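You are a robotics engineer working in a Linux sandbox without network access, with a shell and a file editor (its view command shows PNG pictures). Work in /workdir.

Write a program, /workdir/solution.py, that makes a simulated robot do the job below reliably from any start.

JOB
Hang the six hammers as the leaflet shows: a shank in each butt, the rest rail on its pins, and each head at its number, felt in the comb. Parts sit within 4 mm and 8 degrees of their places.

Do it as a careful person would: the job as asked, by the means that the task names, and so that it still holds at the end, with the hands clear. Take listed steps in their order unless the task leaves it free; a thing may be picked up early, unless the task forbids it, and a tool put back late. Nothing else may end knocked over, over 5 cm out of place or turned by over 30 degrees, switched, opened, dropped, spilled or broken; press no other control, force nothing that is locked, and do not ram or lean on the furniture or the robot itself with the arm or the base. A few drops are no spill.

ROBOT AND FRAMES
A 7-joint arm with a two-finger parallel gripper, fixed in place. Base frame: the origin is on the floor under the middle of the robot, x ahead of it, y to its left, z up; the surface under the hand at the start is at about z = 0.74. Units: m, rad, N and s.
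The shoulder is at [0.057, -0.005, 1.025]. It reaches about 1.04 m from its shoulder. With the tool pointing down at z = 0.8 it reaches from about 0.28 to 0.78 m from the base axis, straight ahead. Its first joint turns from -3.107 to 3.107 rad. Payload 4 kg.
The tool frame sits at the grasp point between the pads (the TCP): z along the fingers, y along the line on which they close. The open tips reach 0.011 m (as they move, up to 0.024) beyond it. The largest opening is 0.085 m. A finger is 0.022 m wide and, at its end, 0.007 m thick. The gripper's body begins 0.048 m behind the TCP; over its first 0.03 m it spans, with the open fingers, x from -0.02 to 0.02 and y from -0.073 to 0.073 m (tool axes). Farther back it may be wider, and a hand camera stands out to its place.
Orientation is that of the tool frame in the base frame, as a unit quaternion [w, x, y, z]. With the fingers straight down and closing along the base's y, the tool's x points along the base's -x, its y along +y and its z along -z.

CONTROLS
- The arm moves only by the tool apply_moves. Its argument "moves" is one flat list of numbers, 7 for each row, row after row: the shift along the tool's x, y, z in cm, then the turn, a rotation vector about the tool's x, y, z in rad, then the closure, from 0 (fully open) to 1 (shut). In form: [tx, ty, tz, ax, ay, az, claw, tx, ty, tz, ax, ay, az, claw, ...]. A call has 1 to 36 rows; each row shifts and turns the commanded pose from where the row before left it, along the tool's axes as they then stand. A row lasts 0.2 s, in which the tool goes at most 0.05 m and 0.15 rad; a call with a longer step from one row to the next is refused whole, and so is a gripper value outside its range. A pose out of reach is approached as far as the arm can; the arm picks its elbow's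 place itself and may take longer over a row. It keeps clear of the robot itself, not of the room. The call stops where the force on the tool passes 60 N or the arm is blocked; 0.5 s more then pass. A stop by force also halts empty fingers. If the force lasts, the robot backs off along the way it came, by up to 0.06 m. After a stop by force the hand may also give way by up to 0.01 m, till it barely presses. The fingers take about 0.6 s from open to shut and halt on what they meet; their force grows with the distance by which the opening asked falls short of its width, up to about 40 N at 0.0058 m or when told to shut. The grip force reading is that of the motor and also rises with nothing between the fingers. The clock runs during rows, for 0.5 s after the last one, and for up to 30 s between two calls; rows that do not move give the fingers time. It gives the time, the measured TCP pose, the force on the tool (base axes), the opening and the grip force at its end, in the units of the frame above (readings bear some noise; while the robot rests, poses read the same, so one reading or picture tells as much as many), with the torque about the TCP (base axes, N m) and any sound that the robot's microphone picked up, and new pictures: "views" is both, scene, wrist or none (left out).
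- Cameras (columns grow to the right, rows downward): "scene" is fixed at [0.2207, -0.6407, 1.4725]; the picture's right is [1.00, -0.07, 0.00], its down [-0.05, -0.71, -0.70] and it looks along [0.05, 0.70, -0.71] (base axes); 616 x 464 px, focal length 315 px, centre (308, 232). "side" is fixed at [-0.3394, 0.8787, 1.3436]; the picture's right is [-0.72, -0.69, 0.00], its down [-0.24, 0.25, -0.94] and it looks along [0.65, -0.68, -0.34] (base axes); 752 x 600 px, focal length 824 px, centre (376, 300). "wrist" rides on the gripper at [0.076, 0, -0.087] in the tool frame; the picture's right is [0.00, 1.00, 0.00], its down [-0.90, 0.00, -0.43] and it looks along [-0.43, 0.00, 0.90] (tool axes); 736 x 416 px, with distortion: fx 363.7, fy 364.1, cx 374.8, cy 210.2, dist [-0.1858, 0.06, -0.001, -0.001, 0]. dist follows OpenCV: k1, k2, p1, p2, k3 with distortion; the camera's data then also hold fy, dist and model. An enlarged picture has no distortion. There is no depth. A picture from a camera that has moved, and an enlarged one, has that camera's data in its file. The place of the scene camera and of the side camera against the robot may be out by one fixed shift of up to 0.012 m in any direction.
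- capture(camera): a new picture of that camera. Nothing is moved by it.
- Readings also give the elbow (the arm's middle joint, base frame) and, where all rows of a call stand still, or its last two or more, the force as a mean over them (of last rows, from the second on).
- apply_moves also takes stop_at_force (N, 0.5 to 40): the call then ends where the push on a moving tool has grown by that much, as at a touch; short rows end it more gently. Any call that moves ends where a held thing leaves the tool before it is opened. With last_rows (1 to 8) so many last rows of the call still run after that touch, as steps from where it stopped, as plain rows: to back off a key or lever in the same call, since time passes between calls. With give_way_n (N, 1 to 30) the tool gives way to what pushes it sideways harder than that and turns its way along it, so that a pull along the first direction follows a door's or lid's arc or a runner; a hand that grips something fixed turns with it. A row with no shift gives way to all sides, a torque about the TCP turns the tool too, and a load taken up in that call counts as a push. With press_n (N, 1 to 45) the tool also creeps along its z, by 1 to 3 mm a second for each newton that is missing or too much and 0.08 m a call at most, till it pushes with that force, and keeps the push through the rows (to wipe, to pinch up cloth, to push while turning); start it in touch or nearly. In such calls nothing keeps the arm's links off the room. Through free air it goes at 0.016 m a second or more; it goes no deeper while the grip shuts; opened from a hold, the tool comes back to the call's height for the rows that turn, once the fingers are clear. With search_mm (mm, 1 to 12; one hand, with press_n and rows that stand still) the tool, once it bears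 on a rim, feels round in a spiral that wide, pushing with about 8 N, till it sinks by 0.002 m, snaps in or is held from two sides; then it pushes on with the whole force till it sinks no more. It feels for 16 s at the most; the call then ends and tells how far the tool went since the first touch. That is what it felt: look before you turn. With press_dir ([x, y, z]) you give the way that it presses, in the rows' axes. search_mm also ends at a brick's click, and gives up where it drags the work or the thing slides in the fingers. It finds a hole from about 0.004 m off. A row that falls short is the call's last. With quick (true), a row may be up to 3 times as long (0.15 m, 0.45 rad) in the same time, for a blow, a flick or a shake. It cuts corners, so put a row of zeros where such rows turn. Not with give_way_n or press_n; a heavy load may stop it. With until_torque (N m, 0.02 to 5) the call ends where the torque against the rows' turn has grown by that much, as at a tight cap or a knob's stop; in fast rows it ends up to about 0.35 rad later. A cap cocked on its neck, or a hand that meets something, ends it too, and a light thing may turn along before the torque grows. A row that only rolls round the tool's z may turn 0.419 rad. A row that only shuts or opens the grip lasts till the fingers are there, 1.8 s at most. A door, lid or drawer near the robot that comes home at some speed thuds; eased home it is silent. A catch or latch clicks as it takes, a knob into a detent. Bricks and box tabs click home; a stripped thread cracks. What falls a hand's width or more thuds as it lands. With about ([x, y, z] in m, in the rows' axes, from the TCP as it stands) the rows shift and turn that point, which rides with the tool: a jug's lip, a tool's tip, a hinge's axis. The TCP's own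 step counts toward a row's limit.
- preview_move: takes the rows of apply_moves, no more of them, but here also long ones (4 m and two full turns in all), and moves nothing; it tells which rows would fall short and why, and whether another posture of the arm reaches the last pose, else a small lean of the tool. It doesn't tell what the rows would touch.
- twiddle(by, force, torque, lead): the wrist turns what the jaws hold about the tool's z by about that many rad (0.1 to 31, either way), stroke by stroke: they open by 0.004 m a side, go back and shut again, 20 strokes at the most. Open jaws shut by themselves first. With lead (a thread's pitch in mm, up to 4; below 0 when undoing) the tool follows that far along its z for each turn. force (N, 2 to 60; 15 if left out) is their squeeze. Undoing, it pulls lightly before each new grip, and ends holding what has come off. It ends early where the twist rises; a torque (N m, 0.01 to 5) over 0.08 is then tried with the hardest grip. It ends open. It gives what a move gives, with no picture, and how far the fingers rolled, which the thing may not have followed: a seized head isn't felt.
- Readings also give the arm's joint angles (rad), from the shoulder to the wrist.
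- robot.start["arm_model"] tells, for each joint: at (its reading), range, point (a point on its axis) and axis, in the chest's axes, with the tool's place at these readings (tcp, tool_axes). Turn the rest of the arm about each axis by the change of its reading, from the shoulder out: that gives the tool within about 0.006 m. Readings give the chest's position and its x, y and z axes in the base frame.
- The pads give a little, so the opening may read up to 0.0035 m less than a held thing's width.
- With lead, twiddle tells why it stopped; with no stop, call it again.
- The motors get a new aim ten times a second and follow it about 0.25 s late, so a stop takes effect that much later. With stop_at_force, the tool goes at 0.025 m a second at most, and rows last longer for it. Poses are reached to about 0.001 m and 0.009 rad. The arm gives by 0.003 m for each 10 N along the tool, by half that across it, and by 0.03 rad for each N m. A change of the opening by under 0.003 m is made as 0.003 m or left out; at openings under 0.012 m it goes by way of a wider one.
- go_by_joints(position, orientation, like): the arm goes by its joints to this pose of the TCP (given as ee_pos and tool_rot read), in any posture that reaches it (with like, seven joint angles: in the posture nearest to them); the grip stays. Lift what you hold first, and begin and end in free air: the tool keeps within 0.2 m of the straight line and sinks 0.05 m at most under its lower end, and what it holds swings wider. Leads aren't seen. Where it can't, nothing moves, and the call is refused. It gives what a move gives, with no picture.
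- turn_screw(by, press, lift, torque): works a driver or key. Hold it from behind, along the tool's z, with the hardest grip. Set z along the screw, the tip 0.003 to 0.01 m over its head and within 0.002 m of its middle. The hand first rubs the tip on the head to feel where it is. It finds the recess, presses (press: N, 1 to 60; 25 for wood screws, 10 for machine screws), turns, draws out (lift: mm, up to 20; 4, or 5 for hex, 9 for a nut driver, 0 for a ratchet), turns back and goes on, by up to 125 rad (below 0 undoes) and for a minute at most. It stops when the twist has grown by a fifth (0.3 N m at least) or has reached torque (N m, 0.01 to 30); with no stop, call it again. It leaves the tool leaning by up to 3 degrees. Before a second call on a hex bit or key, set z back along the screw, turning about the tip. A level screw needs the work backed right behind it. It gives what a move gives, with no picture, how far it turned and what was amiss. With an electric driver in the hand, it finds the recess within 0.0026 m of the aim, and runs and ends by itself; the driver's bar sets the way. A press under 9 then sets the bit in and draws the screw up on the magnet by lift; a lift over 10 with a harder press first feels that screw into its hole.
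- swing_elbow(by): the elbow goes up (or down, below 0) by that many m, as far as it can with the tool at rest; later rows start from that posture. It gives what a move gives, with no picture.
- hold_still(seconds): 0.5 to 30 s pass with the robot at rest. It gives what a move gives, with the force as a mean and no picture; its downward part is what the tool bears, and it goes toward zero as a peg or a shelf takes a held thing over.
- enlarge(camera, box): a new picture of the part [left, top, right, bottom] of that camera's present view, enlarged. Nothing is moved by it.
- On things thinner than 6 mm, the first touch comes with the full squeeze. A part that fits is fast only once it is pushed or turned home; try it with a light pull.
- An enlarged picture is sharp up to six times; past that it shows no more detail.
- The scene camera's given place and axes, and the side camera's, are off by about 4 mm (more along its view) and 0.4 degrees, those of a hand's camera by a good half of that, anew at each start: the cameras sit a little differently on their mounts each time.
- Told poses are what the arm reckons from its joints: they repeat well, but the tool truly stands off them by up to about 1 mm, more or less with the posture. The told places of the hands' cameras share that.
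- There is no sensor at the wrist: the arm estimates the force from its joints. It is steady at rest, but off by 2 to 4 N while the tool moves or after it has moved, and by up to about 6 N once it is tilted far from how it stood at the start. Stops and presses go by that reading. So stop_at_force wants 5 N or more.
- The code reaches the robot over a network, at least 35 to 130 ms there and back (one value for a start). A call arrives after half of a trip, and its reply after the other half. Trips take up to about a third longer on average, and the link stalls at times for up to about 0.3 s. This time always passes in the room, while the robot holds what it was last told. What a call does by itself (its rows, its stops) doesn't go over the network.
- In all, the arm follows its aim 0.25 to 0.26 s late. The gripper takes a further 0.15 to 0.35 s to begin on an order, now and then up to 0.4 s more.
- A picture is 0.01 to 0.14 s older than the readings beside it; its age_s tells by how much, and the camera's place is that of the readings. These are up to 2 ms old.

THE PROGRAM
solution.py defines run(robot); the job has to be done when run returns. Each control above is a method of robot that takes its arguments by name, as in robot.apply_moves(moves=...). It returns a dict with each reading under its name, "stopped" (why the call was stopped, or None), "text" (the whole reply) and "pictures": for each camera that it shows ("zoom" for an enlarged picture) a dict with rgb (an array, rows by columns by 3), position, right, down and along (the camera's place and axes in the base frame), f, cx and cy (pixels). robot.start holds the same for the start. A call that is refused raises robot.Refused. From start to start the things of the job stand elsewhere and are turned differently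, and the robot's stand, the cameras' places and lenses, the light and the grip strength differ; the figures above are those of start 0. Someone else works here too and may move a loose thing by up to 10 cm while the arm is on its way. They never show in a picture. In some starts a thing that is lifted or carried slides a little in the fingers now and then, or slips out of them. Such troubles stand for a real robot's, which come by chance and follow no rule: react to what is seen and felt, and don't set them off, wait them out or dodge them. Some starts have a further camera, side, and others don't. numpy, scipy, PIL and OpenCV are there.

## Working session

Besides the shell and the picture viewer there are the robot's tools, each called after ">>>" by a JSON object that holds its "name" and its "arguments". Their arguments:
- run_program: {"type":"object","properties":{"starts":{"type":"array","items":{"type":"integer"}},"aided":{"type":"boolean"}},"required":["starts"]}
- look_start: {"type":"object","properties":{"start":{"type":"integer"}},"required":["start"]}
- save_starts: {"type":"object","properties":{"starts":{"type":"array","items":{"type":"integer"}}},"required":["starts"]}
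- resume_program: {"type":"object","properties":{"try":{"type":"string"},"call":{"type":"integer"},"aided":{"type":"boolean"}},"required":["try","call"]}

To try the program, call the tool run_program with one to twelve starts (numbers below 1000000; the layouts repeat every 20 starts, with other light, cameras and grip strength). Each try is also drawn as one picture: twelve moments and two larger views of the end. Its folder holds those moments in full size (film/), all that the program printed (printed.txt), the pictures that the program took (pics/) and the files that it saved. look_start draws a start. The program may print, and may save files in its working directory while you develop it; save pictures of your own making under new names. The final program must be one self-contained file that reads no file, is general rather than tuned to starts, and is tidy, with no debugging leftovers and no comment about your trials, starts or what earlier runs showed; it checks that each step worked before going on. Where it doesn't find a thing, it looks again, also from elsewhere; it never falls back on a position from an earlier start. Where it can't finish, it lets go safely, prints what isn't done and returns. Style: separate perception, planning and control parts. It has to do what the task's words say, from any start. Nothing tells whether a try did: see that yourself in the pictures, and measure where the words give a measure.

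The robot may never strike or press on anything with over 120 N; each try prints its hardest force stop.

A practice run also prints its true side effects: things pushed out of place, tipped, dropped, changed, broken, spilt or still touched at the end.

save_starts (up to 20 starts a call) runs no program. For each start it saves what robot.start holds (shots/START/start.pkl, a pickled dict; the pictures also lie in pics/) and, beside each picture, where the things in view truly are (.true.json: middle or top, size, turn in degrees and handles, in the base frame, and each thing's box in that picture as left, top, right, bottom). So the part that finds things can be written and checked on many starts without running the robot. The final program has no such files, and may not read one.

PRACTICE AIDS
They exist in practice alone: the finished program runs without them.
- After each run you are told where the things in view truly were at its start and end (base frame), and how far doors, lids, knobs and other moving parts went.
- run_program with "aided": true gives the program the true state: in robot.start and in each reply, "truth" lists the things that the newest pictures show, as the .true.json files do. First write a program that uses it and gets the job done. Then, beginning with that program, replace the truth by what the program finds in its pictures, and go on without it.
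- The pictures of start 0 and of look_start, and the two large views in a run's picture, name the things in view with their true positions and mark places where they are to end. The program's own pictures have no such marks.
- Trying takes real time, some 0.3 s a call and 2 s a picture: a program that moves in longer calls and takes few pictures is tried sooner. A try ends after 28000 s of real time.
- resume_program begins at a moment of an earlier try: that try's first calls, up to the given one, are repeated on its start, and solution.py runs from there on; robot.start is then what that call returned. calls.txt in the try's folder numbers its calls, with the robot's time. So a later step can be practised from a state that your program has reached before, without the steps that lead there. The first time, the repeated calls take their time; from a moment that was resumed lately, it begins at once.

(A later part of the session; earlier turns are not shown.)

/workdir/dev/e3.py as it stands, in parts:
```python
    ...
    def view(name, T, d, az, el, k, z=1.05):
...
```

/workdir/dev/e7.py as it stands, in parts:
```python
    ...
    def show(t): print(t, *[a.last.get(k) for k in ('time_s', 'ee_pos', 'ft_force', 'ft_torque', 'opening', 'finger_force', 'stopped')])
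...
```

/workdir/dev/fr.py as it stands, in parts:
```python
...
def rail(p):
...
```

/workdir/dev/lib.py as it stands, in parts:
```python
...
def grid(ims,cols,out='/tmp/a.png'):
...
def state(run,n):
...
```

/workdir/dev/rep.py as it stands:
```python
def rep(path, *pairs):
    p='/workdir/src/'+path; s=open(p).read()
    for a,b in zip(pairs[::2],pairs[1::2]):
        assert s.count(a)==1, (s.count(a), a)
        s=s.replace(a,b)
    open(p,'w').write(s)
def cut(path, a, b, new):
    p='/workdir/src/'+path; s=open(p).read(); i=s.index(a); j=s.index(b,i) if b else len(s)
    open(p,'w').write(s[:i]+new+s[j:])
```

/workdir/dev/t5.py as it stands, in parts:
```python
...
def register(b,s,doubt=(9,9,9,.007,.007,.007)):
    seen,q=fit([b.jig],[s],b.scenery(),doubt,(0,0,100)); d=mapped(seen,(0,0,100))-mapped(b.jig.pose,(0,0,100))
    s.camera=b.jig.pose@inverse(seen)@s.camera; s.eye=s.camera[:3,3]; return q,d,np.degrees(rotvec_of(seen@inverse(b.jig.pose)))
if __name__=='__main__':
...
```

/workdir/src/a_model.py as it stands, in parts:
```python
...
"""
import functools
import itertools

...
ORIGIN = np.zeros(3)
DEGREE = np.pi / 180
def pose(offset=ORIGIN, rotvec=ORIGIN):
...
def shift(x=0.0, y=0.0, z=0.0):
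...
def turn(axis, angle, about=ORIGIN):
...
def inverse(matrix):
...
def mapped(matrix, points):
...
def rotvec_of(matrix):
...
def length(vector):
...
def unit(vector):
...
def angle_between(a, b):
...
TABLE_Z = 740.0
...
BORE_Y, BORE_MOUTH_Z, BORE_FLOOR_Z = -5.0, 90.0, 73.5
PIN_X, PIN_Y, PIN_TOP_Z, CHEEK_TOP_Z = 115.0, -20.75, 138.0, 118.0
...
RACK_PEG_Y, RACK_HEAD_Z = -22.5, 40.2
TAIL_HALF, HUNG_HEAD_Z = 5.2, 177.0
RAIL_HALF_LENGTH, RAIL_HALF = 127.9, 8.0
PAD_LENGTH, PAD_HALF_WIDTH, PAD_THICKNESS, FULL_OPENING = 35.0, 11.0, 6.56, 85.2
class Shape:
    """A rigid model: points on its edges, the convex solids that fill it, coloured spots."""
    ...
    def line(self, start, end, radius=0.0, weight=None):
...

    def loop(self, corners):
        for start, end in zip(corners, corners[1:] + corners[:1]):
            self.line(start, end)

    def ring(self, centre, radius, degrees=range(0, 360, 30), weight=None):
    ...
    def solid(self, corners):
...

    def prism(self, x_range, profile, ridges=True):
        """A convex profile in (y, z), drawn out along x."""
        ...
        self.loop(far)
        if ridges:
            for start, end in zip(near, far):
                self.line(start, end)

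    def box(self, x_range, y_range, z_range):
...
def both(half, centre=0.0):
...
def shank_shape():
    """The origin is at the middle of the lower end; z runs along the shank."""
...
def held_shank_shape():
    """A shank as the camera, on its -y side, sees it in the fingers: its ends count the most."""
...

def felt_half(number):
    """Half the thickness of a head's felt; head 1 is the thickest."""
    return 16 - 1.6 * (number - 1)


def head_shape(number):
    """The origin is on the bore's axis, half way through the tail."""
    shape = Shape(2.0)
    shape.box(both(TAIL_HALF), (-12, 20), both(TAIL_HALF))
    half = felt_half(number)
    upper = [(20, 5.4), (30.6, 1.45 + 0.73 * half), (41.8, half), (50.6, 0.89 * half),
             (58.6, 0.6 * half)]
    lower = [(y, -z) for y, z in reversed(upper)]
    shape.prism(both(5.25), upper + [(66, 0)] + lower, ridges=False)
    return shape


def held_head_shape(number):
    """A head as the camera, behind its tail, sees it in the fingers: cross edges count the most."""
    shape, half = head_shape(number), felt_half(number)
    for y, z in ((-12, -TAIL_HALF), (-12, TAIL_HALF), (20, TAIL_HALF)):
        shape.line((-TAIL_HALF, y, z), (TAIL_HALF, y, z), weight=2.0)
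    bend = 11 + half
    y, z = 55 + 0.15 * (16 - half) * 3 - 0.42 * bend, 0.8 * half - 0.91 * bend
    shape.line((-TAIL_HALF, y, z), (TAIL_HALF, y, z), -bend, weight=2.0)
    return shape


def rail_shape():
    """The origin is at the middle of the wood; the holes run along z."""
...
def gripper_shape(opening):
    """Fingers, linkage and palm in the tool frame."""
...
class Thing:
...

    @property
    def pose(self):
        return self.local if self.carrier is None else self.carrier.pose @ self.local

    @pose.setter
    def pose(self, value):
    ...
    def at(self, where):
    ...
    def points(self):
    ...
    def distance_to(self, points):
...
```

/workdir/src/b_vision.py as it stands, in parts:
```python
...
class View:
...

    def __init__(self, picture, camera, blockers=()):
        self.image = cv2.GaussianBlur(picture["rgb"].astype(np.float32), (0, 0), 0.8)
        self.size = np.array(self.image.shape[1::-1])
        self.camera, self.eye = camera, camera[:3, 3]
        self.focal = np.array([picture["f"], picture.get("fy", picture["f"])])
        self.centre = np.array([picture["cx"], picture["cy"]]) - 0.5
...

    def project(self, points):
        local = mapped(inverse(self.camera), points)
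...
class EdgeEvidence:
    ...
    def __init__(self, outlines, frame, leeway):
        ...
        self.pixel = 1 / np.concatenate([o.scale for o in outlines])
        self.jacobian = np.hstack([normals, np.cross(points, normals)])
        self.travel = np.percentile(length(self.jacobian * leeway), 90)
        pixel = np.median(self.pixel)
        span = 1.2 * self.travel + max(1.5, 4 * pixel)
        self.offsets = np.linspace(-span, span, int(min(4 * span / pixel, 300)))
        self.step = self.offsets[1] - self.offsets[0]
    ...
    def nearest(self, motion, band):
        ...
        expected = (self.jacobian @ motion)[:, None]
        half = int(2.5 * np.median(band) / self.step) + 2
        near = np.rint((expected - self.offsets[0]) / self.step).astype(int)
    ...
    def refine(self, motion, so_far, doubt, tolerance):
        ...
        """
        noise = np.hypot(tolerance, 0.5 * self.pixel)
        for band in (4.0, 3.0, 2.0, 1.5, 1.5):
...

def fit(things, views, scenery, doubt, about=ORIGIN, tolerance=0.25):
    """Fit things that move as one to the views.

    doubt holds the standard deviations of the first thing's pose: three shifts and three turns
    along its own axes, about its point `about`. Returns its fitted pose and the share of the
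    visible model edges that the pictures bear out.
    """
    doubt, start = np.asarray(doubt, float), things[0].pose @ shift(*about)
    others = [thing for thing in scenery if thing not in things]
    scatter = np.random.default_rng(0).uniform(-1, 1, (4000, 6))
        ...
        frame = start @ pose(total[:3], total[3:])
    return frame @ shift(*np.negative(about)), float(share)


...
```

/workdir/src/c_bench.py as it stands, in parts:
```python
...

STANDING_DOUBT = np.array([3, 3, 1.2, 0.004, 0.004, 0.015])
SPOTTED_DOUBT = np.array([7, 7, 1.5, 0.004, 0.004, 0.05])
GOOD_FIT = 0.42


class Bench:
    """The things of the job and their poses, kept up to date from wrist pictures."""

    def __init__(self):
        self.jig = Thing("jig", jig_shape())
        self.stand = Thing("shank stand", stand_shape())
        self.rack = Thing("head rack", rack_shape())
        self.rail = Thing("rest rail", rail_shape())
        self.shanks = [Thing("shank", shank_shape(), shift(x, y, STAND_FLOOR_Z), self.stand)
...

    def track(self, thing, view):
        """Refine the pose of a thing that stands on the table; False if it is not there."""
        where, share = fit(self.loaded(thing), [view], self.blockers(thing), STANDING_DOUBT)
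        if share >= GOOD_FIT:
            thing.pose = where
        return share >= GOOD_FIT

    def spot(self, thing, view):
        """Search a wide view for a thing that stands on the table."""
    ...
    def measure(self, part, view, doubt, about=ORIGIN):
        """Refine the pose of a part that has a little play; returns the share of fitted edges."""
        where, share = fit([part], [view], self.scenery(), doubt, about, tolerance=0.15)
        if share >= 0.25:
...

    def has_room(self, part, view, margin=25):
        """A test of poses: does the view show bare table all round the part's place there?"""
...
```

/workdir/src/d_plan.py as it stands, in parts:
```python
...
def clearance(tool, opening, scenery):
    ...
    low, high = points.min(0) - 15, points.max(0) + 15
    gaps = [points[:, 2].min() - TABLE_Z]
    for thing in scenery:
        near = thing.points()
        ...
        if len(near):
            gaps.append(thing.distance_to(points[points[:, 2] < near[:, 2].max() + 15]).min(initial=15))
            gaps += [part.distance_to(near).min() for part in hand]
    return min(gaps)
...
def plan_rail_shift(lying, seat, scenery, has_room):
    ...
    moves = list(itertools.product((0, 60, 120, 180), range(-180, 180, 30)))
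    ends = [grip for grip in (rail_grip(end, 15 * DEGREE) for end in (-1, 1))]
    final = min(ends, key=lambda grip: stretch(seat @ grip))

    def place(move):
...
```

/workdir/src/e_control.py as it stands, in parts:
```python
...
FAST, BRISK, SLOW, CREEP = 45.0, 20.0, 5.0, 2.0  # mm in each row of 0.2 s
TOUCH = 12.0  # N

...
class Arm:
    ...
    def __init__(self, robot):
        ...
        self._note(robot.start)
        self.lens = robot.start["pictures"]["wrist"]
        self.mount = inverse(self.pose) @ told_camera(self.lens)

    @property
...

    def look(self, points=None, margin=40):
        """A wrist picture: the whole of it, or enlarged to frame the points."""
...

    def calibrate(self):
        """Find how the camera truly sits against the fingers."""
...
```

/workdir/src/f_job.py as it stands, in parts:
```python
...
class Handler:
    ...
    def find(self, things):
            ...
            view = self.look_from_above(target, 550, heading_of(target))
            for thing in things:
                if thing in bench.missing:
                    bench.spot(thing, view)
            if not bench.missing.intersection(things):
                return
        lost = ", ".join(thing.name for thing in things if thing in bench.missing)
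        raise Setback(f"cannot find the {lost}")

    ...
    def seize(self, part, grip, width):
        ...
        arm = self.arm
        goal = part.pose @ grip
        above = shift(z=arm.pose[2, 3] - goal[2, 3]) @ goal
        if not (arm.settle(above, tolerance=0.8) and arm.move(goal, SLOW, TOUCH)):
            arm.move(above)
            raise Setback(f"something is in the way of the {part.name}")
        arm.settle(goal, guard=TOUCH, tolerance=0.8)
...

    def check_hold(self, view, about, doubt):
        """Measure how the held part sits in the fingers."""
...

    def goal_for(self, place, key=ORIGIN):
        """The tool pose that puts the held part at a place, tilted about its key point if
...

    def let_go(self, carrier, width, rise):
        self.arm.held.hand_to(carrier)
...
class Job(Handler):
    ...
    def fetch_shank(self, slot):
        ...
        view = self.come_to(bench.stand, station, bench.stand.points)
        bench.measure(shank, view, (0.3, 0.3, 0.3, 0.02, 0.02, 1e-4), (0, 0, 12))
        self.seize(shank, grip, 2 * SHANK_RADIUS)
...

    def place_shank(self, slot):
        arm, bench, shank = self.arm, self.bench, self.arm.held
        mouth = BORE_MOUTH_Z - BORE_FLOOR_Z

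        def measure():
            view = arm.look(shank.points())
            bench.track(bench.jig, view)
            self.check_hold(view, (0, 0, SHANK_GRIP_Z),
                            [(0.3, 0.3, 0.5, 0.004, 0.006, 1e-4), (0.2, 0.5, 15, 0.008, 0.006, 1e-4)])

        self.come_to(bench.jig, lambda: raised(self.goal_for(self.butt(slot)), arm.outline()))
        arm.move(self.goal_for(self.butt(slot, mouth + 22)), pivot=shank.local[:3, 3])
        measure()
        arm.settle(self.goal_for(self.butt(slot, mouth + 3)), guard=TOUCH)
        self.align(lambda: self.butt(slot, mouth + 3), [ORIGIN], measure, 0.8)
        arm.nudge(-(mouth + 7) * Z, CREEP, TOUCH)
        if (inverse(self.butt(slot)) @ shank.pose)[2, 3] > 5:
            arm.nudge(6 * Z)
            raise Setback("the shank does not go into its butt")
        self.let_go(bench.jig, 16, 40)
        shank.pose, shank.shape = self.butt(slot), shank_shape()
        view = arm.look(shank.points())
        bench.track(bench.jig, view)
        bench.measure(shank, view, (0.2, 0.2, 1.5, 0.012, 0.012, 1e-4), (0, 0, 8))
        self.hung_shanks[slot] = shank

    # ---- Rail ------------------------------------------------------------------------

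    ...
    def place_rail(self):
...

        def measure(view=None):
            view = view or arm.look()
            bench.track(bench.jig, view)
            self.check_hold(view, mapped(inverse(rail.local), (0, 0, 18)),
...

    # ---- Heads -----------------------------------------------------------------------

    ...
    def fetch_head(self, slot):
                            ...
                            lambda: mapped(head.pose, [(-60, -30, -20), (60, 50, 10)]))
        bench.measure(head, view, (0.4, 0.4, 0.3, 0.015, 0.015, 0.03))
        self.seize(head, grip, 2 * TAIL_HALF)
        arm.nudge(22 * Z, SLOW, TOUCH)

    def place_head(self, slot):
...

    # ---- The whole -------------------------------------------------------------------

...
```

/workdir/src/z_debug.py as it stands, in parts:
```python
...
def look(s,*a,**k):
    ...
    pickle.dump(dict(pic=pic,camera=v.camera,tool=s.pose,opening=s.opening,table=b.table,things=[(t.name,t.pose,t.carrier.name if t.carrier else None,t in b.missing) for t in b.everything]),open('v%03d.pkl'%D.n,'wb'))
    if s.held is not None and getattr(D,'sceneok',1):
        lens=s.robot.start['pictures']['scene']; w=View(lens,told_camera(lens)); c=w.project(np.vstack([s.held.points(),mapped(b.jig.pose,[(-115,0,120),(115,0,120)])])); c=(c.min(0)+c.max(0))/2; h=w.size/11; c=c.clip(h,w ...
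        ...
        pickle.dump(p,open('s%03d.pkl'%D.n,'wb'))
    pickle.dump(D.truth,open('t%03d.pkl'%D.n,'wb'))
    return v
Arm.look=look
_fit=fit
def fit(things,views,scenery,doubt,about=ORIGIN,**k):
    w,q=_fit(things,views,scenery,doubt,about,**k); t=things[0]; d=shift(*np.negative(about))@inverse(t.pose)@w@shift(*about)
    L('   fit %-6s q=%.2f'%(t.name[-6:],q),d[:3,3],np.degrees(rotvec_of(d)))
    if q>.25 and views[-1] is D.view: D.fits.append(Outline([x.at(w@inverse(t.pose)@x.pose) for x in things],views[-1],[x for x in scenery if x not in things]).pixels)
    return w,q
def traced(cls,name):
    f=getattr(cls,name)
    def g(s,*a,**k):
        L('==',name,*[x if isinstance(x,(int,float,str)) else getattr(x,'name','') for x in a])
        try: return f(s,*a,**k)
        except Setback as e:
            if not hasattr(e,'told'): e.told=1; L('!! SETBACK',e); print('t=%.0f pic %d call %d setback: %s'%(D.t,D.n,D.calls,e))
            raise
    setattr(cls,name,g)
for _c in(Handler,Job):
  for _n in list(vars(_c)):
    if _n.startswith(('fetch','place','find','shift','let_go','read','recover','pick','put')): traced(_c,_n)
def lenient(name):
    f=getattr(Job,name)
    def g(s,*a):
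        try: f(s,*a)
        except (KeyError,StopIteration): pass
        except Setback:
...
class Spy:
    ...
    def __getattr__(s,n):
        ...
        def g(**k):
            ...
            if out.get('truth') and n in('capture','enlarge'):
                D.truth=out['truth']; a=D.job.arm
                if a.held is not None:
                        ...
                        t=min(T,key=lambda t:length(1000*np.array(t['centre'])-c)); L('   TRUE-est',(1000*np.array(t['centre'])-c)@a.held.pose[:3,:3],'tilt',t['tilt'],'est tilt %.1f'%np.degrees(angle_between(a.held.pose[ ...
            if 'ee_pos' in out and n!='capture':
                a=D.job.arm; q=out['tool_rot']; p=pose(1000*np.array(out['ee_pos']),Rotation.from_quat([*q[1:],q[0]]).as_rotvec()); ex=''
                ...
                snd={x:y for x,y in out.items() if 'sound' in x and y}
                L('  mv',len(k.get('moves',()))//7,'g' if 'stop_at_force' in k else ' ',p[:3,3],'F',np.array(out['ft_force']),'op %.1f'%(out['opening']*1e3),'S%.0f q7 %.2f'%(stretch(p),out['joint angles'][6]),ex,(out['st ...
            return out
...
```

```bash
cd /workdir && python - <<'E'
exec(open('dev/rep.py').read())
cut('a_model.py','def felt_half(number):','def rail_shape():','''def felt_half(number):
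    """Half the thickness of a head's felt; head 1 is the thickest."""
    return 16 - 1.6 * (number - 1)


def head_shape(number):
    """The origin is on the bore's axis, half way through the tail."""
    shape, half = Shape(2.0), felt_half(number)
    shape.box(both(TAIL_HALF), (TAIL_END_Y, FELT_Y), both(TAIL_HALF))
    upper = np.array([(FELT_Y, max(5.4, 0.39 * half))] + [(y, z * half) for y, z in FELT_PROFILE])
    felt = np.vstack([upper, upper[-2::-1] * (1, -1)])
    core = (felt[2:-2] - (FELT_Y, 0)) * (0.767, 0.6) + (FELT_Y, 0)
    for side in (-1, 1):
        shape.path([(side * 5.25, y, z) for y, z in felt])
        shape.path([(side * 5.05, y, z) for y, z in core])
    shape.solid([(x, y, side * z) for x in both(5.25) for side in (-1, 1)
                 for y, z in upper[[0, 1, 3, 5, 6, 7]]])
    return shape


def held_head_shape(number):
    """A head as the wrist camera sees it in the fingers: the edges across it count the most."""
    shape = head_shape(number)
    for y, z in ((TAIL_END_Y, -TAIL_HALF), (TAIL_END_Y, TAIL_HALF), (FELT_Y, TAIL_HALF)):
        shape.line((-TAIL_HALF, y, z), (TAIL_HALF, y, z), weight=1.5)
    return shape


''')
rep('a_model.py','''TAIL_HALF, HUNG_HEAD_Z = 5.2, 177.0
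''','''TAIL_HALF, TAIL_END_Y, FELT_Y, FELT_TIP_Y, HUNG_HEAD_Z = 5.2, -12.0, 20.0, 65.0, 177.0
FELT_PROFILE = [(28.5, 0.77), (36.5, 0.935), (41.5, 0.98), (46.5, 0.95), (54.5, 0.745),
                (61.5, 0.39), (FELT_TIP_Y, 0)]
''','''    def loop(self, corners):
        for start, end in zip(corners, corners[1:] + corners[:1]):
            self.line(start, end)
''','''    def path(self, corners):
        for start, end in zip(corners, corners[1:]):
            self.line(start, end)

    def loop(self, corners):
        self.path(corners + corners[:1])
''','''    def prism(self, x_range, profile, ridges=True):''','''    def prism(self, x_range, profile):''','''        if ridges:
            for start, end in zip(near, far):
                self.line(start, end)
''','''        for start, end in zip(near, far):
            self.line(start, end)
''')
rep('b_vision.py','''    def __init__(self, picture, camera, blockers=()):
''','''    def __init__(self, picture, camera, blockers=(), slack=0.0):
''','''        self.camera, self.eye = camera, camera[:3, 3]
''','''        self.camera, self.slack = camera, slack  # slack: how far the camera's pose may be out
''','''    def project(self, points):''','''    @property
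    def eye(self):
        return self.camera[:3, 3]

    def project(self, points):''',
'''        self.jacobian = np.hstack''','''        self.slack = np.concatenate([np.full(len(o.points), o.view.slack) for o in outlines])
        self.jacobian = np.hstack''',
'''        noise = np.hypot(tolerance, 0.5 * self.pixel)''','''        noise = np.hypot(tolerance + self.slack, 0.5 * self.pixel)''',
'''        pixel = np.median(self.pixel)
        span = 1.2 * self.travel + max(1.5, 4 * pixel)
        self.offsets = np.linspace(-span, span, int(min(4 * span / pixel, 300)))''',
'''        fine, coarse = np.percentile(self.pixel, (25, 75))
        span = 1.2 * self.travel + max(1.5, 4 * coarse)
        self.offsets = np.linspace(-span, span, int(min(4 * span / fine, 300)))''',
'''        half = int(2.5 * np.median(band) / self.step) + 2''','''        half = int(2.5 * np.percentile(band, 75) / self.step) + 2''',
'''def fit(things, views, scenery, doubt, about=ORIGIN, tolerance=0.25):''','''def fit(things, views, scenery, doubt, axes=None, tolerance=0.25):''',
'''    doubt holds the standard deviations of the first thing's pose: three shifts and three turns
    along its own axes, about its point `about`. Returns its fitted pose and the share of the
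    visible model edges that the pictures bear out.
    """
    doubt, start = np.asarray(doubt, float), things[0].pose @ shift(*about)
''','''    doubt holds the standard deviations of three shifts and three turns in the frame `axes`, or
    else in that of the first thing. Returns the first thing's fitted pose and the share of the
    visible model edges that the pictures bear out.
    """
    doubt, start = np.asarray(doubt, float), things[0].pose if axes is None else axes
''','''    return frame @ shift(*np.negative(about)), float(share)
''','''    return frame @ inverse(start) @ things[0].pose, float(share)
''')
rep('c_bench.py','''        where, share = fit([part], [view], self.scenery(), doubt, about, tolerance=0.15)''',
'''        where, share = fit([part], [view], self.scenery(), doubt, part.pose @ shift(*about), 0.15)''')
E
sed -i 's/fit(\[b.jig\],\[s\],b.scenery(),doubt,(0,0,100))/fit([b.jig],[s],b.scenery(),doubt,b.jig.pose@shift(z=100))/; s/; s.eye=s.camera\[:3,3\]/; s.slack=.3/' dev/t5.py
cat > dev/t7.py <<'E'
exec(open('/workdir/dev/t5.py').read().split("if __name__")[0])
import os,re
def hold(b,hand,part,views,drops,angles,swing,verbose=False):
    sc=b.besides(part); axes=hand.pose@shift(z=9)
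    steady=fit([part],views,sc,(.3,.25,.4,.005,.3*swing,.005),axes,.15)
    ax=hand.pose[:3,1]; down=unit(ax*ax[2]-Z); sense=np.sign(np.cross(part.points().mean(0)-axes[:3,3],-Z)@ax); out=[]
    for d in drops:
        for a in angles:
            m=shift(*d*down)@turn(ax,sense*a*DEGREE,axes[:3,3])
            out.append(fit([part.at(m@part.pose)],views,sc,(.8,.25,2.5,.005,swing,.005),m@axes,.15))
    return steady,max(out,key=lambda r:r[1]),out
P={'s':((0,7,14,21,28),(0,),.015),'h':((0,),(0,8,16,24),.06),'r':((0,),(0,4,8,12),.03)}
C={'s':(0,0,52.5),'h':(0,26.5,0),'r':(0,2,0)}; K={'s':'hammer shank','h':'felt hammer head','r':'hammer rest rail'}
def err(part,p,T):
    k=part.name[0]; c=mapped(p,C[k]); T=[t for t in T if t['name']==K[k]]
    t=min(T,key=lambda t:length(1000*np.array(t['centre'])-c)); e=(1000*np.array(t['centre'])-c)@p[:3,:3]
    return '[%4.1f %4.1f %4.1f] t%d/%.1f'%(*e,t['tilt'],np.degrees(angle_between(p[:3,2],Z)))
def dress(held):
    if held.name[0]=='s': held.shape=held_shank_shape()
    if held.name[0]=='h': held.shape=held_head_shape(int(held.name[-1]))
if __name__=='__main__':
  for r,ns in(('014_start23',(16,17,18,19,33,34,35,40,41,42,43,49,50,55,56,59,63,79,80,85,86,99)),('014_start27',(15,26,37,55,56,73,85,86)),('014_start29',(7,12,32,33,51,52,81,82))):
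    for n in ns:
        b,hand,held,w,s,T=state(r,n); dress(held); register(b,s); t=time.time()
        st,sl,_=hold(b,hand,held,[w,s],*P[held.name[0]])
        print(r[-2:],n,held.name[-6:],'was',err(held,held.pose,T),'steady %.2f'%st[1],err(held,st[0],T),'slid %.2f'%sl[1],err(held,sl[0],T),'%.1fs'%(time.time()-t))
E
python dev/t7.py
```

```text
23 16 shank was [-0.2 -0.2 -1.6] t0/0.3 steady 0.65 [-0.3 -0.2 -1.4] t0/0.1 slid 0.66 [-0.3 -0.2 -1.5] t0/0.1 0.2s
23 17 shank was [-0.1 -0.4 -0.4] t0/0.1 steady 0.62 [-0.1 -0.3 -0.7] t0/0.4 slid 0.63 [-0.1 -0.3 -0.7] t0/0.4 0.2s
23 18 shank was [ 0.8 -0.2 -1.3] t0/0.5 steady 0.63 [ 0.8 -0.1 -1.0] t0/0.5 slid 0.63 [ 0.8 -0.3 -0.8] t0/0.4 0.2s
23 19 shank was [-0.1 -0.5 -1.0] t0/0.4 steady 0.59 [-0.1 -0.5 -1.0] t0/0.3 slid 0.61 [-0.1 -0.9 -0.3] t0/0.3 0.2s
23 33 shank was [ 0.0  0.7 -1.7] t0/0.1 steady 0.61 [-0.1  0.5 -1.5] t0/0.2 slid 0.60 [-0.0  0.4 20.8] t0/0.9 0.2s
23 34 shank was [ 0.2 -0.1 -1.1] t0/0.2 steady 0.62 [ 0.1 -0.2 -1.0] t0/0.0 slid 0.63 [ 0.1 -0.4 -0.7] t0/0.2 0.2s
23 35 shank was [ 0.1  0.6 -1.7] t0/0.5 steady 0.62 [ 0.0  0.3 -1.4] t0/0.4 slid 0.66 [ 0.1 -0.2 -0.7] t0/0.7 0.2s
23 40 t rail was [ 1.3 -0.9 -2.5] t0/0.2 steady 0.69 [ 0.6 -0.8 -1.8] t0/0.5 slid 0.70 [ 0.2 -0.8 -1.8] t0/0.4 0.4s
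23 41 t rail was [ 1.0 -0.5 -2.0] t0/0.3 steady 0.69 [ 0.7 -0.3 -1.1] t0/0.4 slid 0.69 [ 0.6 -0.3 -1.0] t0/0.3 0.4s
23 42 t rail was [ 0.4 -0.6 -2.3] t0/0.3 steady 0.67 [ 0.4 -0.4 -1.8] t0/0.2 slid 0.67 [ 0.3 -0.4 -1.8] t0/0.2 0.5s
23 43 t rail was [ 1.5 -0.6 -2.7] t0/0.3 steady 0.69 [ 1.4 -0.4 -2.0] t0/0.2 slid 0.69 [ 1.3 -0.3 -2.0] t0/0.3 0.4s
23 49 head 1 was [-0.4 -0.2 -1.7] t1/0.2 steady 0.77 [-0.5 -0.3 -1.3] t1/0.5 slid 0.77 [-0.5 -0.3 -1.2] t1/0.5 0.3s
23 50 head 1 was [-0.0 -0.2 -2.0] t0/0.1 steady 0.74 [-0.1 -0.3 -1.8] t0/0.3 slid 0.74 [-0.1 -0.4 -1.7] t0/0.2 0.3s
23 55 head 2 was [ 0.1  0.5 -2.3] t4/0.3 steady 0.74 [ 0.1  0.1 -1.1] t4/3.1 slid 0.74 [ 0.1  0.2 -1.1] t4/3.2 0.3s
23 56 head 2 was [-0.0  1.6 -2.5] t3/0.3 steady 0.66 [-0.1  0.8 -1.8] t3/1.0 slid 0.74 [-0.1 -0.4 -1.4] t3/3.1 0.3s
23 59 head 2 was [ 0.3  1.4 -1.5] t2/0.2 steady 0.69 [ 0.2  0.6 -1.1] t2/1.0 slid 0.74 [ 0.2 -0.3 -0.8] t2/3.1 0.3s
23 63 head 2 was [-0.0  0.9 -2.3] t3/0.5 steady 0.66 [-0.2 -0.1 -1.9] t3/1.7 slid 0.70 [-0.0 -0.7 -1.5] t3/2.4 0.3s
23 79 head 3 was [-0.5 -0.0 -1.8] t0/0.2 steady 0.72 [-0.5 -0.3 -1.6] t0/0.6 slid 0.71 [-0.5 -0.4 -1.6] t0/0.6 0.3s
23 80 head 3 was [-0.4 -0.3 -2.4] t1/0.2 steady 0.73 [-0.5 -0.2 -1.8] t1/1.1 slid 0.73 [-0.5 -0.2 -1.8] t1/1.1 0.4s
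23 85 head 4 was [-0.1  0.1 -2.1] t1/0.2 steady 0.79 [-0.2  0.1 -1.6] t1/0.7 slid 0.79 [-0.2  0.1 -1.6] t1/0.8 0.3s
23 86 head 4 was [ 0.2  0.0 -2.4] t1/0.3 steady 0.79 [ 0.2 -0.2 -1.9] t1/0.9 slid 0.80 [ 0.2 -0.2 -1.9] t1/0.9 0.3s
23 99 head 6 was [-0.4  0.0 -2.1] t0/0.3 steady 0.80 [-0.4  0.2 -2.2] t0/0.3 slid 0.80 [-0.4  0.3 -2.3] t0/0.4 0.3s
27 15 shank was [ 0.0  0.4 -1.3] t0/0.4 steady 0.75 [-0.0  0.6 -1.1] t0/0.4 slid 0.74 [-0.0  0.7 -1.2] t0/0.4 0.2s
27 26 shank was [ 0.3 -0.1 -1.4] t0/0.1 steady 0.68 [ 0.3 -0.2 -1.2] t0/0.1 slid 0.68 [ 0.3 -0.4 -0.9] t0/0.3 0.2s
27 37 shank was [-0.5  0.6 -1.5] t0/0.4 steady 0.69 [-0.5  0.6 -1.6] t0/0.4 slid 0.68 [-0.5  0.5 -1.5] t0/0.4 0.2s
27 55 head 1 was [-0.3  1.1 -2.3] t0/0.3 steady 0.77 [-0.3  0.3 -1.5] t0/0.2 slid 0.77 [-0.3  0.0 -1.4] t0/0.2 0.3s
27 56 head 1 was [-0.0  0.7 -2.4] t1/0.4 steady 0.74 [-0.2  0.6 -2.3] t1/0.3 slid 0.74 [-0.2  0.8 -2.3] t1/0.6 0.4s
27 73 head 4 was [ 0.5  0.9 -2.0] t0/0.2 steady 0.76 [ 0.4  0.6 -1.7] t0/0.3 slid 0.75 [ 0.4  0.5 -1.6] t0/0.2 0.4s
27 85 head 6 was [ 0.3 -0.1 -1.3] t1/0.6 steady 0.76 [ 0.3 -0.0 -1.6] t1/0.5 slid 0.76 [ 0.3  0.1 -1.6] t1/0.4 0.4s
27 86 head 6 was [-0.4  0.4 -1.3] t0/0.6 steady 0.77 [-0.4  0.9 -1.7] t0/0.5 slid 0.77 [-0.4  1.4 -1.9] t0/1.2 0.4s
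29 7 shank was [-0.3  0.1  2.3] t0/0.4 steady 0.69 [-0.3 -0.3  2.5] t0/0.4 slid 0.66 [-0.3 -0.5  2.8] t0/0.4 0.2s
29 12 shank was [-0.7  0.1  2.6] t0/0.5 steady 0.65 [-0.7 -0.1  2.8] t0/0.2 slid 0.65 [-0.7 -0.1  2.8] t0/0.2 0.2s
29 32 shank was [-0.4 -0.4  2.2] t0/0.1 steady 0.65 [-0.5 -0.7  1.9] t0/0.2 slid 0.66 [-0.4 -0.4  1.5] t0/0.4 0.2s
29 33 shank was [-0.4 -1.1  2.2] t0/0.2 steady 0.73 [-0.5 -1.0  2.0] t0/0.2 slid 0.75 [-0.4 -0.9  1.8] t0/0.2 0.2s
29 51 head 1 was [-0.9 -0.6  2.0] t0/0.3 steady 0.79 [-0.8 -0.6  1.9] t0/0.5 slid 0.80 [-0.8 -0.6  1.9] t0/0.5 0.3s
29 52 head 1 was [-0.5  0.1  2.8] t1/0.4 steady 0.81 [-0.5 -0.1  2.9] t1/0.7 slid 0.82 [-0.5 -0.1  2.9] t1/0.8 0.3s
29 81 head 6 was [ 0.3 -0.1  2.7] t0/0.4 steady 0.86 [ 0.3 -0.3  2.4] t0/0.7 slid 0.87 [ 0.3 -0.2  2.4] t0/0.7 0.3s
29 82 head 6 was [-0.0 -0.5  1.9] t0/0.2 steady 0.88 [-0.0 -0.6  2.1] t0/0.7 slid 0.88 [-0.0 -0.6  2.1] t0/0.8 0.3s
```

```bash
cd /workdir && cat > dev/t8.py <<'E'
exec(open('/workdir/dev/t7.py').read().split("if __name__=='__main__':\n  for r,ns in(('014_start23',(16")[0])
ims=[]
for r,n in(('014_start23',33),('014_start23',16),('014_start29',7),('013_start23',16),('013_start25',30),('013_start25',37)):
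    b,hand,held,w,s,T=state(r,n); dress(held)
    if s: register(b,s)
    for V in ([w],[s],[w,s]) if s else ([w],):
        st,sl,out=hold(b,hand,held,V,*P['s'])
        print(r,n,len(V),'steady %.2f'%st[1],' '.join('%.1f:%.2f'%(-(inverse(held.pose)@p)[2,3],q) for p,q in out))
    for v in (w,s):
        if v is None: continue
        c=v.project(held.points()); c=(c.min(0)+c.max(0))/2; im=v.image.clip(0,255).astype(np.uint8)[...,::-1]
        x=int(np.clip(c[0]-85,0,im.shape[1]-170)); y=int(np.clip(c[1]-208,0,im.shape[0]-416)); im=im[y:y+416,x:x+170]
        ims.append(im[::-1,::-1] if v is w else im)
grid(ims,9)
E
python dev/t8.py
```

```text
014_start23 33 1 steady 0.50 0.1:0.51 4.3:0.43 13.9:0.35 20.8:0.49 31.0:0.37
014_start23 33 1 steady 0.77 0.5:0.77 8.0:0.75 11.5:0.57 22.9:0.83 28.0:0.75
014_start23 33 2 steady 0.61 0.3:0.60 7.9:0.51 11.2:0.43 22.4:0.60 26.1:0.47
014_start23 16 1 steady 0.61 0.4:0.61 4.2:0.51 15.4:0.51 19.7:0.51 28.3:0.43
014_start23 16 1 steady 0.74 0.0:0.74 6.6:0.64 21.5:0.71 21.8:0.68 28.0:0.63
014_start23 16 2 steady 0.65 0.2:0.66 6.5:0.47 19.9:0.57 22.0:0.59 28.9:0.51
014_start29 7 1 steady 0.69 0.1:0.69 6.0:0.42 11.2:0.41 21.1:0.43 29.4:0.47
014_start29 7 1 steady 0.70 1.8:0.60 7.8:0.72 13.0:0.86 21.0:0.70 28.0:0.82
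014_start29 7 2 steady 0.69 0.5:0.66 6.4:0.49 14.1:0.46 21.7:0.50 26.2:0.52
013_start23 16 1 steady 0.36 -0.2:0.40 10.8:0.47 15.6:0.56 22.2:0.75 27.9:0.53
013_start25 30 1 steady 0.42 3.0:0.36 8.6:0.45 12.6:0.49 23.8:0.76 28.5:0.59
013_start25 37 1 steady 0.33 2.6:0.42 8.4:0.35 14.2:0.70 24.8:0.50 26.6:0.70
```

View /tmp/a.png

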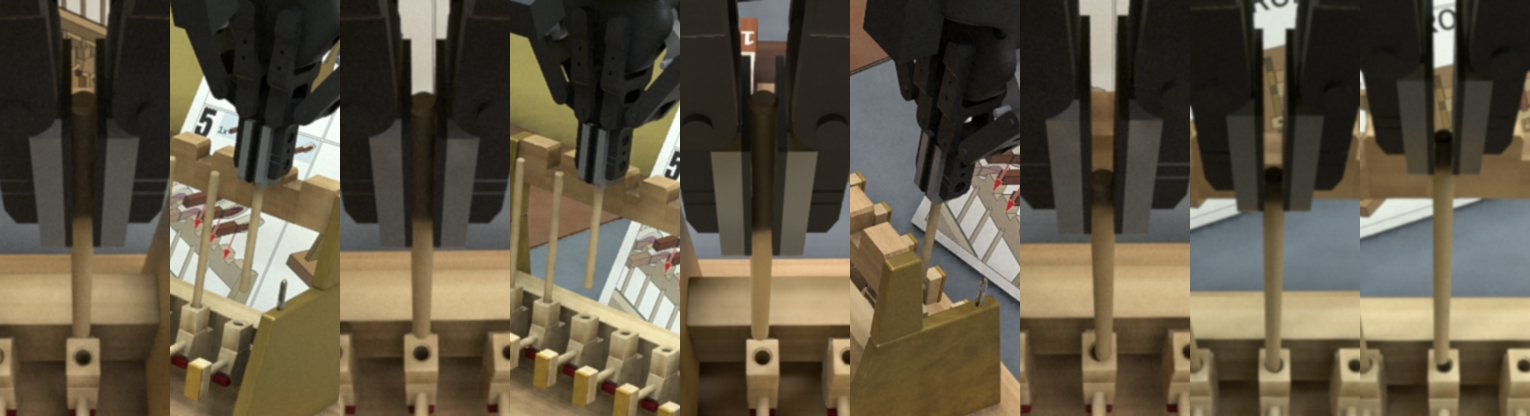

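```bash
cd /workdir && python - <<'E'
exec(open('dev/rep.py').read())
cut('c_bench.py','STANDING_DOUBT =','class Bench:','''STANDING_DOUBT = np.array([3, 3, 1.2, 0.004, 0.004, 0.015])
SPOTTED_DOUBT = np.array([7, 7, 1.5, 0.004, 0.004, 0.05])
CAMERA_DOUBT = np.array([9, 9, 9, 0.007, 0.007, 0.007])
GOOD_FIT = 0.42

# How a part may shift in the fingers: slides (mm), swings (degrees) and the doubt of a swing.
Play = collections.namedtuple("Play", "slides swings swing_doubt")
SHANK_PLAY = Play((0, 7, 14, 21, 28), (0,), 0.018)
HEAD_PLAY = Play((0, 6), (0, 8, 16, 24), 0.06)
RAIL_PLAY = Play((0, 5), (0, 4, 8, 12), 0.03)


''')
cut('c_bench.py','    def spot(self, thing, view):','    def has_room(','''    def guesses(self, thing, view):
        """Poses at which a wide view may show a thing that stands on the table, the best first."""
        if self.table is None:
            self.table = table_tone(view)
        fits, lift = [], shift(z=RAIL_HALF * (thing is self.rail))
        for place, score in likely_places(thing.shape, view, self.table, 3):
            for flip in (0, np.pi) if score > 0.45 else ():
                thing.pose = place @ turn(Z, flip) @ lift
                fits.append(fit(self.loaded(thing), [view], self.blockers(thing), SPOTTED_DOUBT))
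        fits.sort(key=lambda result: -result[1])
        return [where for where, share in fits[:2] if share > 0.33]

    def register(self, view, holder):
        """Correct the pose of a fixed camera by a known thing; False if it does not show."""
        seen, share = fit([holder], [view], self.scenery(), CAMERA_DOUBT, holder.pose @ shift(z=50))
        view.camera = holder.pose @ inverse(seen) @ view.camera
        return share >= GOOD_FIT

    def measure(self, part, views, doubt, about=ORIGIN):
        """Refine the pose of a part that has a little play; returns the share of fitted edges."""
        where, share = fit([part], views, self.scenery(), doubt, part.pose @ shift(*about), 0.15)
        if share >= 0.25:
            part.pose = where
        return share

    def measure_hold(self, part, views, play):
        """Find how a part sits in the fingers, where its weight may have shifted it."""
        pads, scenery = part.carrier.pose @ shift(z=9), self.besides(part)
        across, middle = pads[:3, 1], pads[:3, 3]
        down = unit(across * across[2] - Z)
        swing_axis = across * np.sign(np.cross(Z, part.points().mean(0) - middle) @ across)
        fits = []
        for slide, swing in itertools.product(play.slides, play.swings):
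            moved = shift(*slide * down) @ turn(swing_axis, swing * DEGREE, middle)
            shifted = part.at(moved @ part.pose)
            if not fits or shifted.distance_to([middle])[0] < 8:
                doubt = (0.8, 0.25, 2.5, 0.005, play.swing_doubt, 0.005)
                where, share = fit([shifted], views, scenery, doubt, moved @ pads, 0.15)
                fits.append((share - 0.08 * bool(fits), where))
        doubt = (0.3, 0.25, 0.4, 0.005, 0.3 * play.swing_doubt, 0.005)
        where, share = fit([part], views, scenery, doubt, pads, 0.15)
        share, part.pose = max([(share + 0.03, where), *fits], key=lambda result: result[0])
        return share

''')
rep('a_model.py','import functools\n','import collections\nimport functools\n')
cut('e_control.py','    def look(self,','    def calibrate(','''    def _picture(self, name, camera, points, margin):
        if points is None:
            return self.robot.capture(camera=name)["pictures"][name]
        whole = View(self.robot.start["pictures"][name], camera)
        pixels = whole.project(points).clip(0, whole.size)
        low, high = pixels.min(0) - margin, pixels.max(0) + margin
        half = whole.size / 2 * np.clip(((high - low) / whole.size).max(), 1 / 6, 1)
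        centre = ((low + high) / 2).clip(half, whole.size - half)
        box = [float(value) for value in (*(centre - half), *(centre + half))]
        return self.robot.enlarge(camera=name, box=box)["pictures"]["zoom"]

    def look(self, points=None, margin=40):
        """A wrist picture: the whole of it, or enlarged to frame the points."""
        camera = self.pose @ self.mount
        return View(self._picture("wrist", camera, points, margin), camera, [self.hand])

    def look_from_aside(self, points):
        """A picture of the scene camera, enlarged to frame the points."""
        camera = told_camera(self.robot.start["pictures"]["scene"])
        return View(self._picture("scene", camera, points, 5), camera,
                    [self.hand, Thing("wrist", WRIST, self.pose)], slack=0.3)

''')
rep('e_control.py','''        self.lens = robot.start["pictures"]["wrist"]
        self.mount = inverse(self.pose) @ told_camera(self.lens)
''','''        self.mount = inverse(self.pose) @ told_camera(robot.start["pictures"]["wrist"])
''','''TOUCH = 12.0  # N''','''TOUCH, LIGHT_TOUCH = 12.0, 9.0  # N''')
rep('d_plan.py','''    gaps = [points[:, 2].min() - TABLE_Z]
''','''    gaps = [points[:, 2].min() - TABLE_Z + 4]
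''','''            gaps.append(thing.distance_to(points[points[:, 2] < near[:, 2].max() + 15]).min(initial=15))
''','''            level = points[points[:, 2] < near[:, 2].max() + 15]
            gaps.append(thing.distance_to(level).min(initial=15))
''','''    ends = [grip for grip in (rail_grip(end, 15 * DEGREE) for end in (-1, 1))]
    final = min(ends, key=lambda grip: stretch(seat @ grip))
''','''    final = min((rail_grip(end, 15 * DEGREE) for end in (-1, 1)),
                key=lambda grip: stretch(seat @ grip))
''')
rep('f_job.py','''            for thing in things:
                if thing in bench.missing:
                    bench.spot(thing, view)
''','''            for thing in things:
                for guess in bench.guesses(thing, view) if thing in bench.missing else ():
                    thing.pose = guess
                    if bench.track(thing, self.arm.look(thing.points(), 15), SURE_FIT):
                        bench.missing.discard(thing)
                        break
''','''        goal = part.pose @ grip
''','''        goal = part.pose @ grip
        lowest = mapped(goal, gripper_shape(round(width)).edges[:, :3])[:, 2].min()
        goal = shift(z=max(0.0, TABLE_Z + 1 - lowest)) @ goal
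        grip = inverse(part.pose) @ goal
''')
rep('c_bench.py','''    def track(self, thing, view):''','''    def track(self, thing, view, least=GOOD_FIT):''','''        if share >= GOOD_FIT:
            thing.pose = where
        return share >= GOOD_FIT

    def guesses''','''        if share >= least:
            thing.pose = where
        return share >= least

    def guesses''','GOOD_FIT = 0.42','GOOD_FIT, SURE_FIT = 0.42, 0.5')
cut('f_job.py','    def check_hold(','    def goal_for(','''    def both_views(self, part, holder, points=None, margin=40, wrist=None):
        """Pictures of a part by its holder: from the wrist and, if they show there, from aside."""
        wrist = wrist or self.arm.look(points, margin)
        if margin > 20:
            self.bench.track(holder, wrist)
        aside = self.arm.look_from_aside(np.vstack([part.points(), holder.points()]))
        return [wrist, aside] if self.bench.register(aside, holder) else [wrist]

''')
rep('f_job.py','''    def let_go(self, carrier, width, rise):''','''    def lower_into(self, seat, depth):
        """Lower the held part till it bears; raise a Setback unless that is at its seat."""
        arm, part = self.arm, self.arm.held
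        touched = not arm.nudge(-(depth + 8) * Z, CREEP, LIGHT_TOUCH)
        height = (inverse(seat) @ part.pose)[2, 3]
        if not touched or abs(height) > 3.2:
            arm.nudge((depth - height + 4) * Z)
            raise Setback(f"the {part.name} does not go home")

    def let_go(self, carrier, width, rise):''')
cut('f_job.py','    def place_shank(','    # ---- Rail','''    def place_shank(self, slot):
        arm, bench, shank = self.arm, self.bench, self.arm.held
        hover = BORE_MOUTH_Z - BORE_FLOOR_Z + 3

        def measure():
            views = self.both_views(shank, bench.jig, shank.points())
            bench.measure_hold(shank, views, SHANK_PLAY)

        self.come_to(bench.jig, lambda: raised(self.goal_for(self.butt(slot)), arm.outline()))
        measure()
        arm.move(self.goal_for(self.butt(slot, hover + 28)), pivot=shank.local[:3, 3])
        measure()
        arm.settle(self.goal_for(self.butt(slot, hover)), guard=TOUCH)
        self.align(lambda: self.butt(slot, hover), [ORIGIN], measure, 0.8)
        self.lower_into(self.butt(slot), hover)
        self.let_go(bench.jig, 16, 44)
        shank.pose, shank.shape = self.butt(slot), shank_shape()
        views = self.both_views(shank, bench.jig, shank.points())
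        bench.measure(shank, views, (0.2, 0.2, 1.5, 0.012, 0.012, 1e-4), (0, 0, 8))
        self.hung_shanks[slot] = shank

''')
cut('f_job.py','        def measure(view=None):\n            view = view or arm.look()\n','    # ---- Heads','''        def measure(wrist=None):
            bench.measure_hold(rail, self.both_views(rail, bench.jig, wrist=wrist), RAIL_PLAY)

        measure(self.come_to(bench.jig, station))
        arm.move(self.goal_for(place(30, 6)), SLOW, TOUCH, rail.local[:3, 3])
        measure()
        arm.settle(self.goal_for(place(17)), guard=TOUCH)
        holes = [(x, 0, -RAIL_HALF) for x in both(PIN_X)]
        self.align(lambda: place(17), holes, measure, 0.8)
        arm.nudge(-17 * Z, CREEP, TOUCH)
        measure()
        self.let_go(bench.jig, 27, 30)
        rail.pose = self.pins()
        bench.measure(rail, self.both_views(rail, bench.jig), (0.5, 0.5, 3, 0.01, 0.02, 0.003))

''')
cut('f_job.py','        def measure():\n            view = arm.look(np.vstack([head.points(), mapped','    # ---- The whole','''        def measure():
            points = np.vstack([head.points(), mapped(shank.pose, [(0, 0, 90)])])
            bench.measure_hold(head, self.both_views(head, bench.jig, points, 8), HEAD_PLAY)

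        back = max(0.0, 2 - 35 * head.local[2, 1])
        self.come_to(bench.jig, lambda: leaned(goal(33, back), self.shank_top(slot, 40)[:3, 3]))
        arm.move(goal(26, back))
        views = self.both_views(head, bench.jig, np.vstack([head.points(), shank.points()]))
        shank.pose = self.butt(slot)
        bench.measure(shank, views, (0.15, 0.15, 0.2, 0.012, 0.012, 1e-4), (0, 0, 8))
        bench.measure_hold(head, views, HEAD_PLAY)
        arm.move(goal(8), SLOW, TOUCH)
        arm.settle(goal(2.5), guard=TOUCH, tolerance=0.5)
        self.align(lambda: self.shank_top(slot, entry + 2.5), [mouth], measure, 0.6)
        self.lower_into(self.shank_top(slot), entry + 2.5)
        self.let_go(bench.jig, 18, 36)
        head.pose, head.shape = self.shank_top(slot), head_shape(slot + 1)
        views = self.both_views(head, bench.jig, np.vstack([head.points(), shank.points()]))
        bench.measure(head, views, (1, 1, 1.5, 0.03, 0.02, 0.03))

''')
rep('f_job.py','bench.measure(shank, view, (0.3,','bench.measure(shank, [view], (0.3,','bench.measure(head, view, (0.4,','bench.measure(head, [view], (0.4,',
'''        self.seize(head, grip, 2 * TAIL_HALF)
''','''        self.seize(head, grip, 2 * TAIL_HALF)
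        head.shape = held_head_shape(slot + 1)
''')
cut('z_debug.py',"    if s.held is not None and getattr(D,'sceneok'","    pickle.dump(D.truth","")
cut('z_debug.py',"Arm.look=look","def traced(",'''Arm.look=look
_la=Arm.look_from_aside
def la(s,*a):
    v=_la(s,*a); p=dict(v.pic); p['rgb']=cv2.imencode('.png',p['rgb'])[1]; pickle.dump(p,open('s%03d.pkl'%D.n,'wb')); return v
Arm.look_from_aside=la
_fit=fit; D.quiet=0
def note(things,w,q,views,scenery,axes,tag='fit'):
    t=things[0]; a=t.pose if axes is None else axes; d=inverse(a)@w@inverse(t.pose)@a
    L('   %s %-6s q=%.2f'%(tag,t.name[-6:],q),d[:3,3],np.degrees(rotvec_of(d)),len(views) if views[0].slack==0 else 'aside')
    if q>.25 and D.view in views: D.fits.append(Outline([x.at(w@inverse(t.pose)@x.pose) for x in things],D.view,[x for x in scenery if x not in things]).pixels)
def fit(things,views,scenery,doubt,axes=None,*a,**k):
    w,q=_fit(things,views,scenery,doubt,axes,*a,**k)
    if not D.quiet: note(things,w,q,views,scenery,axes)
    return w,q
_mh=Bench.measure_hold
def mh(s,part,views,play):
    D.quiet=1; old=part.at(part.pose); q=_mh(s,part,views,play); D.quiet=0; note([old],part.pose,q,views,s.besides(part),None,'hold'); true_est(part); return q
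Bench.measure_hold=mh
def true_est(p):
    c=mapped(p.pose,{'s':(0,0,52.5),'h':(0,26.5,0),'r':(0,2,0)}[p.name[0]]); key={'s':'hammer shank','h':'felt hammer head','r':'hammer rest rail'}[p.name[0]]
    T=[t for t in D.truth if t['name']==key]
    if T:
        t=min(T,key=lambda t:length(1000*np.array(t['centre'])-c)); L('   TRUE-est',(1000*np.array(t['centre'])-c)@p.pose[:3,:3],'tilt',t['tilt'],'est %.1f'%np.degrees(angle_between(p.pose[:3,2],Z)))
''')
cut('z_debug.py',"                D.truth=out['truth']; a=","            if 'ee_pos' in out","                D.truth=out['truth']+[t for t in D.truth if k['camera']=='scene' and t not in out['truth']]\n")
rep('z_debug.py',"if 'ee_pos' in out and n!='capture':","if 'ee_pos' in out and n not in('capture','enlarge'):","(out['stopped'] or '')[:90]","(out['stopped'] or '')[:40]")
E
dev/build.sh
```

```text
1542 solution.py
```

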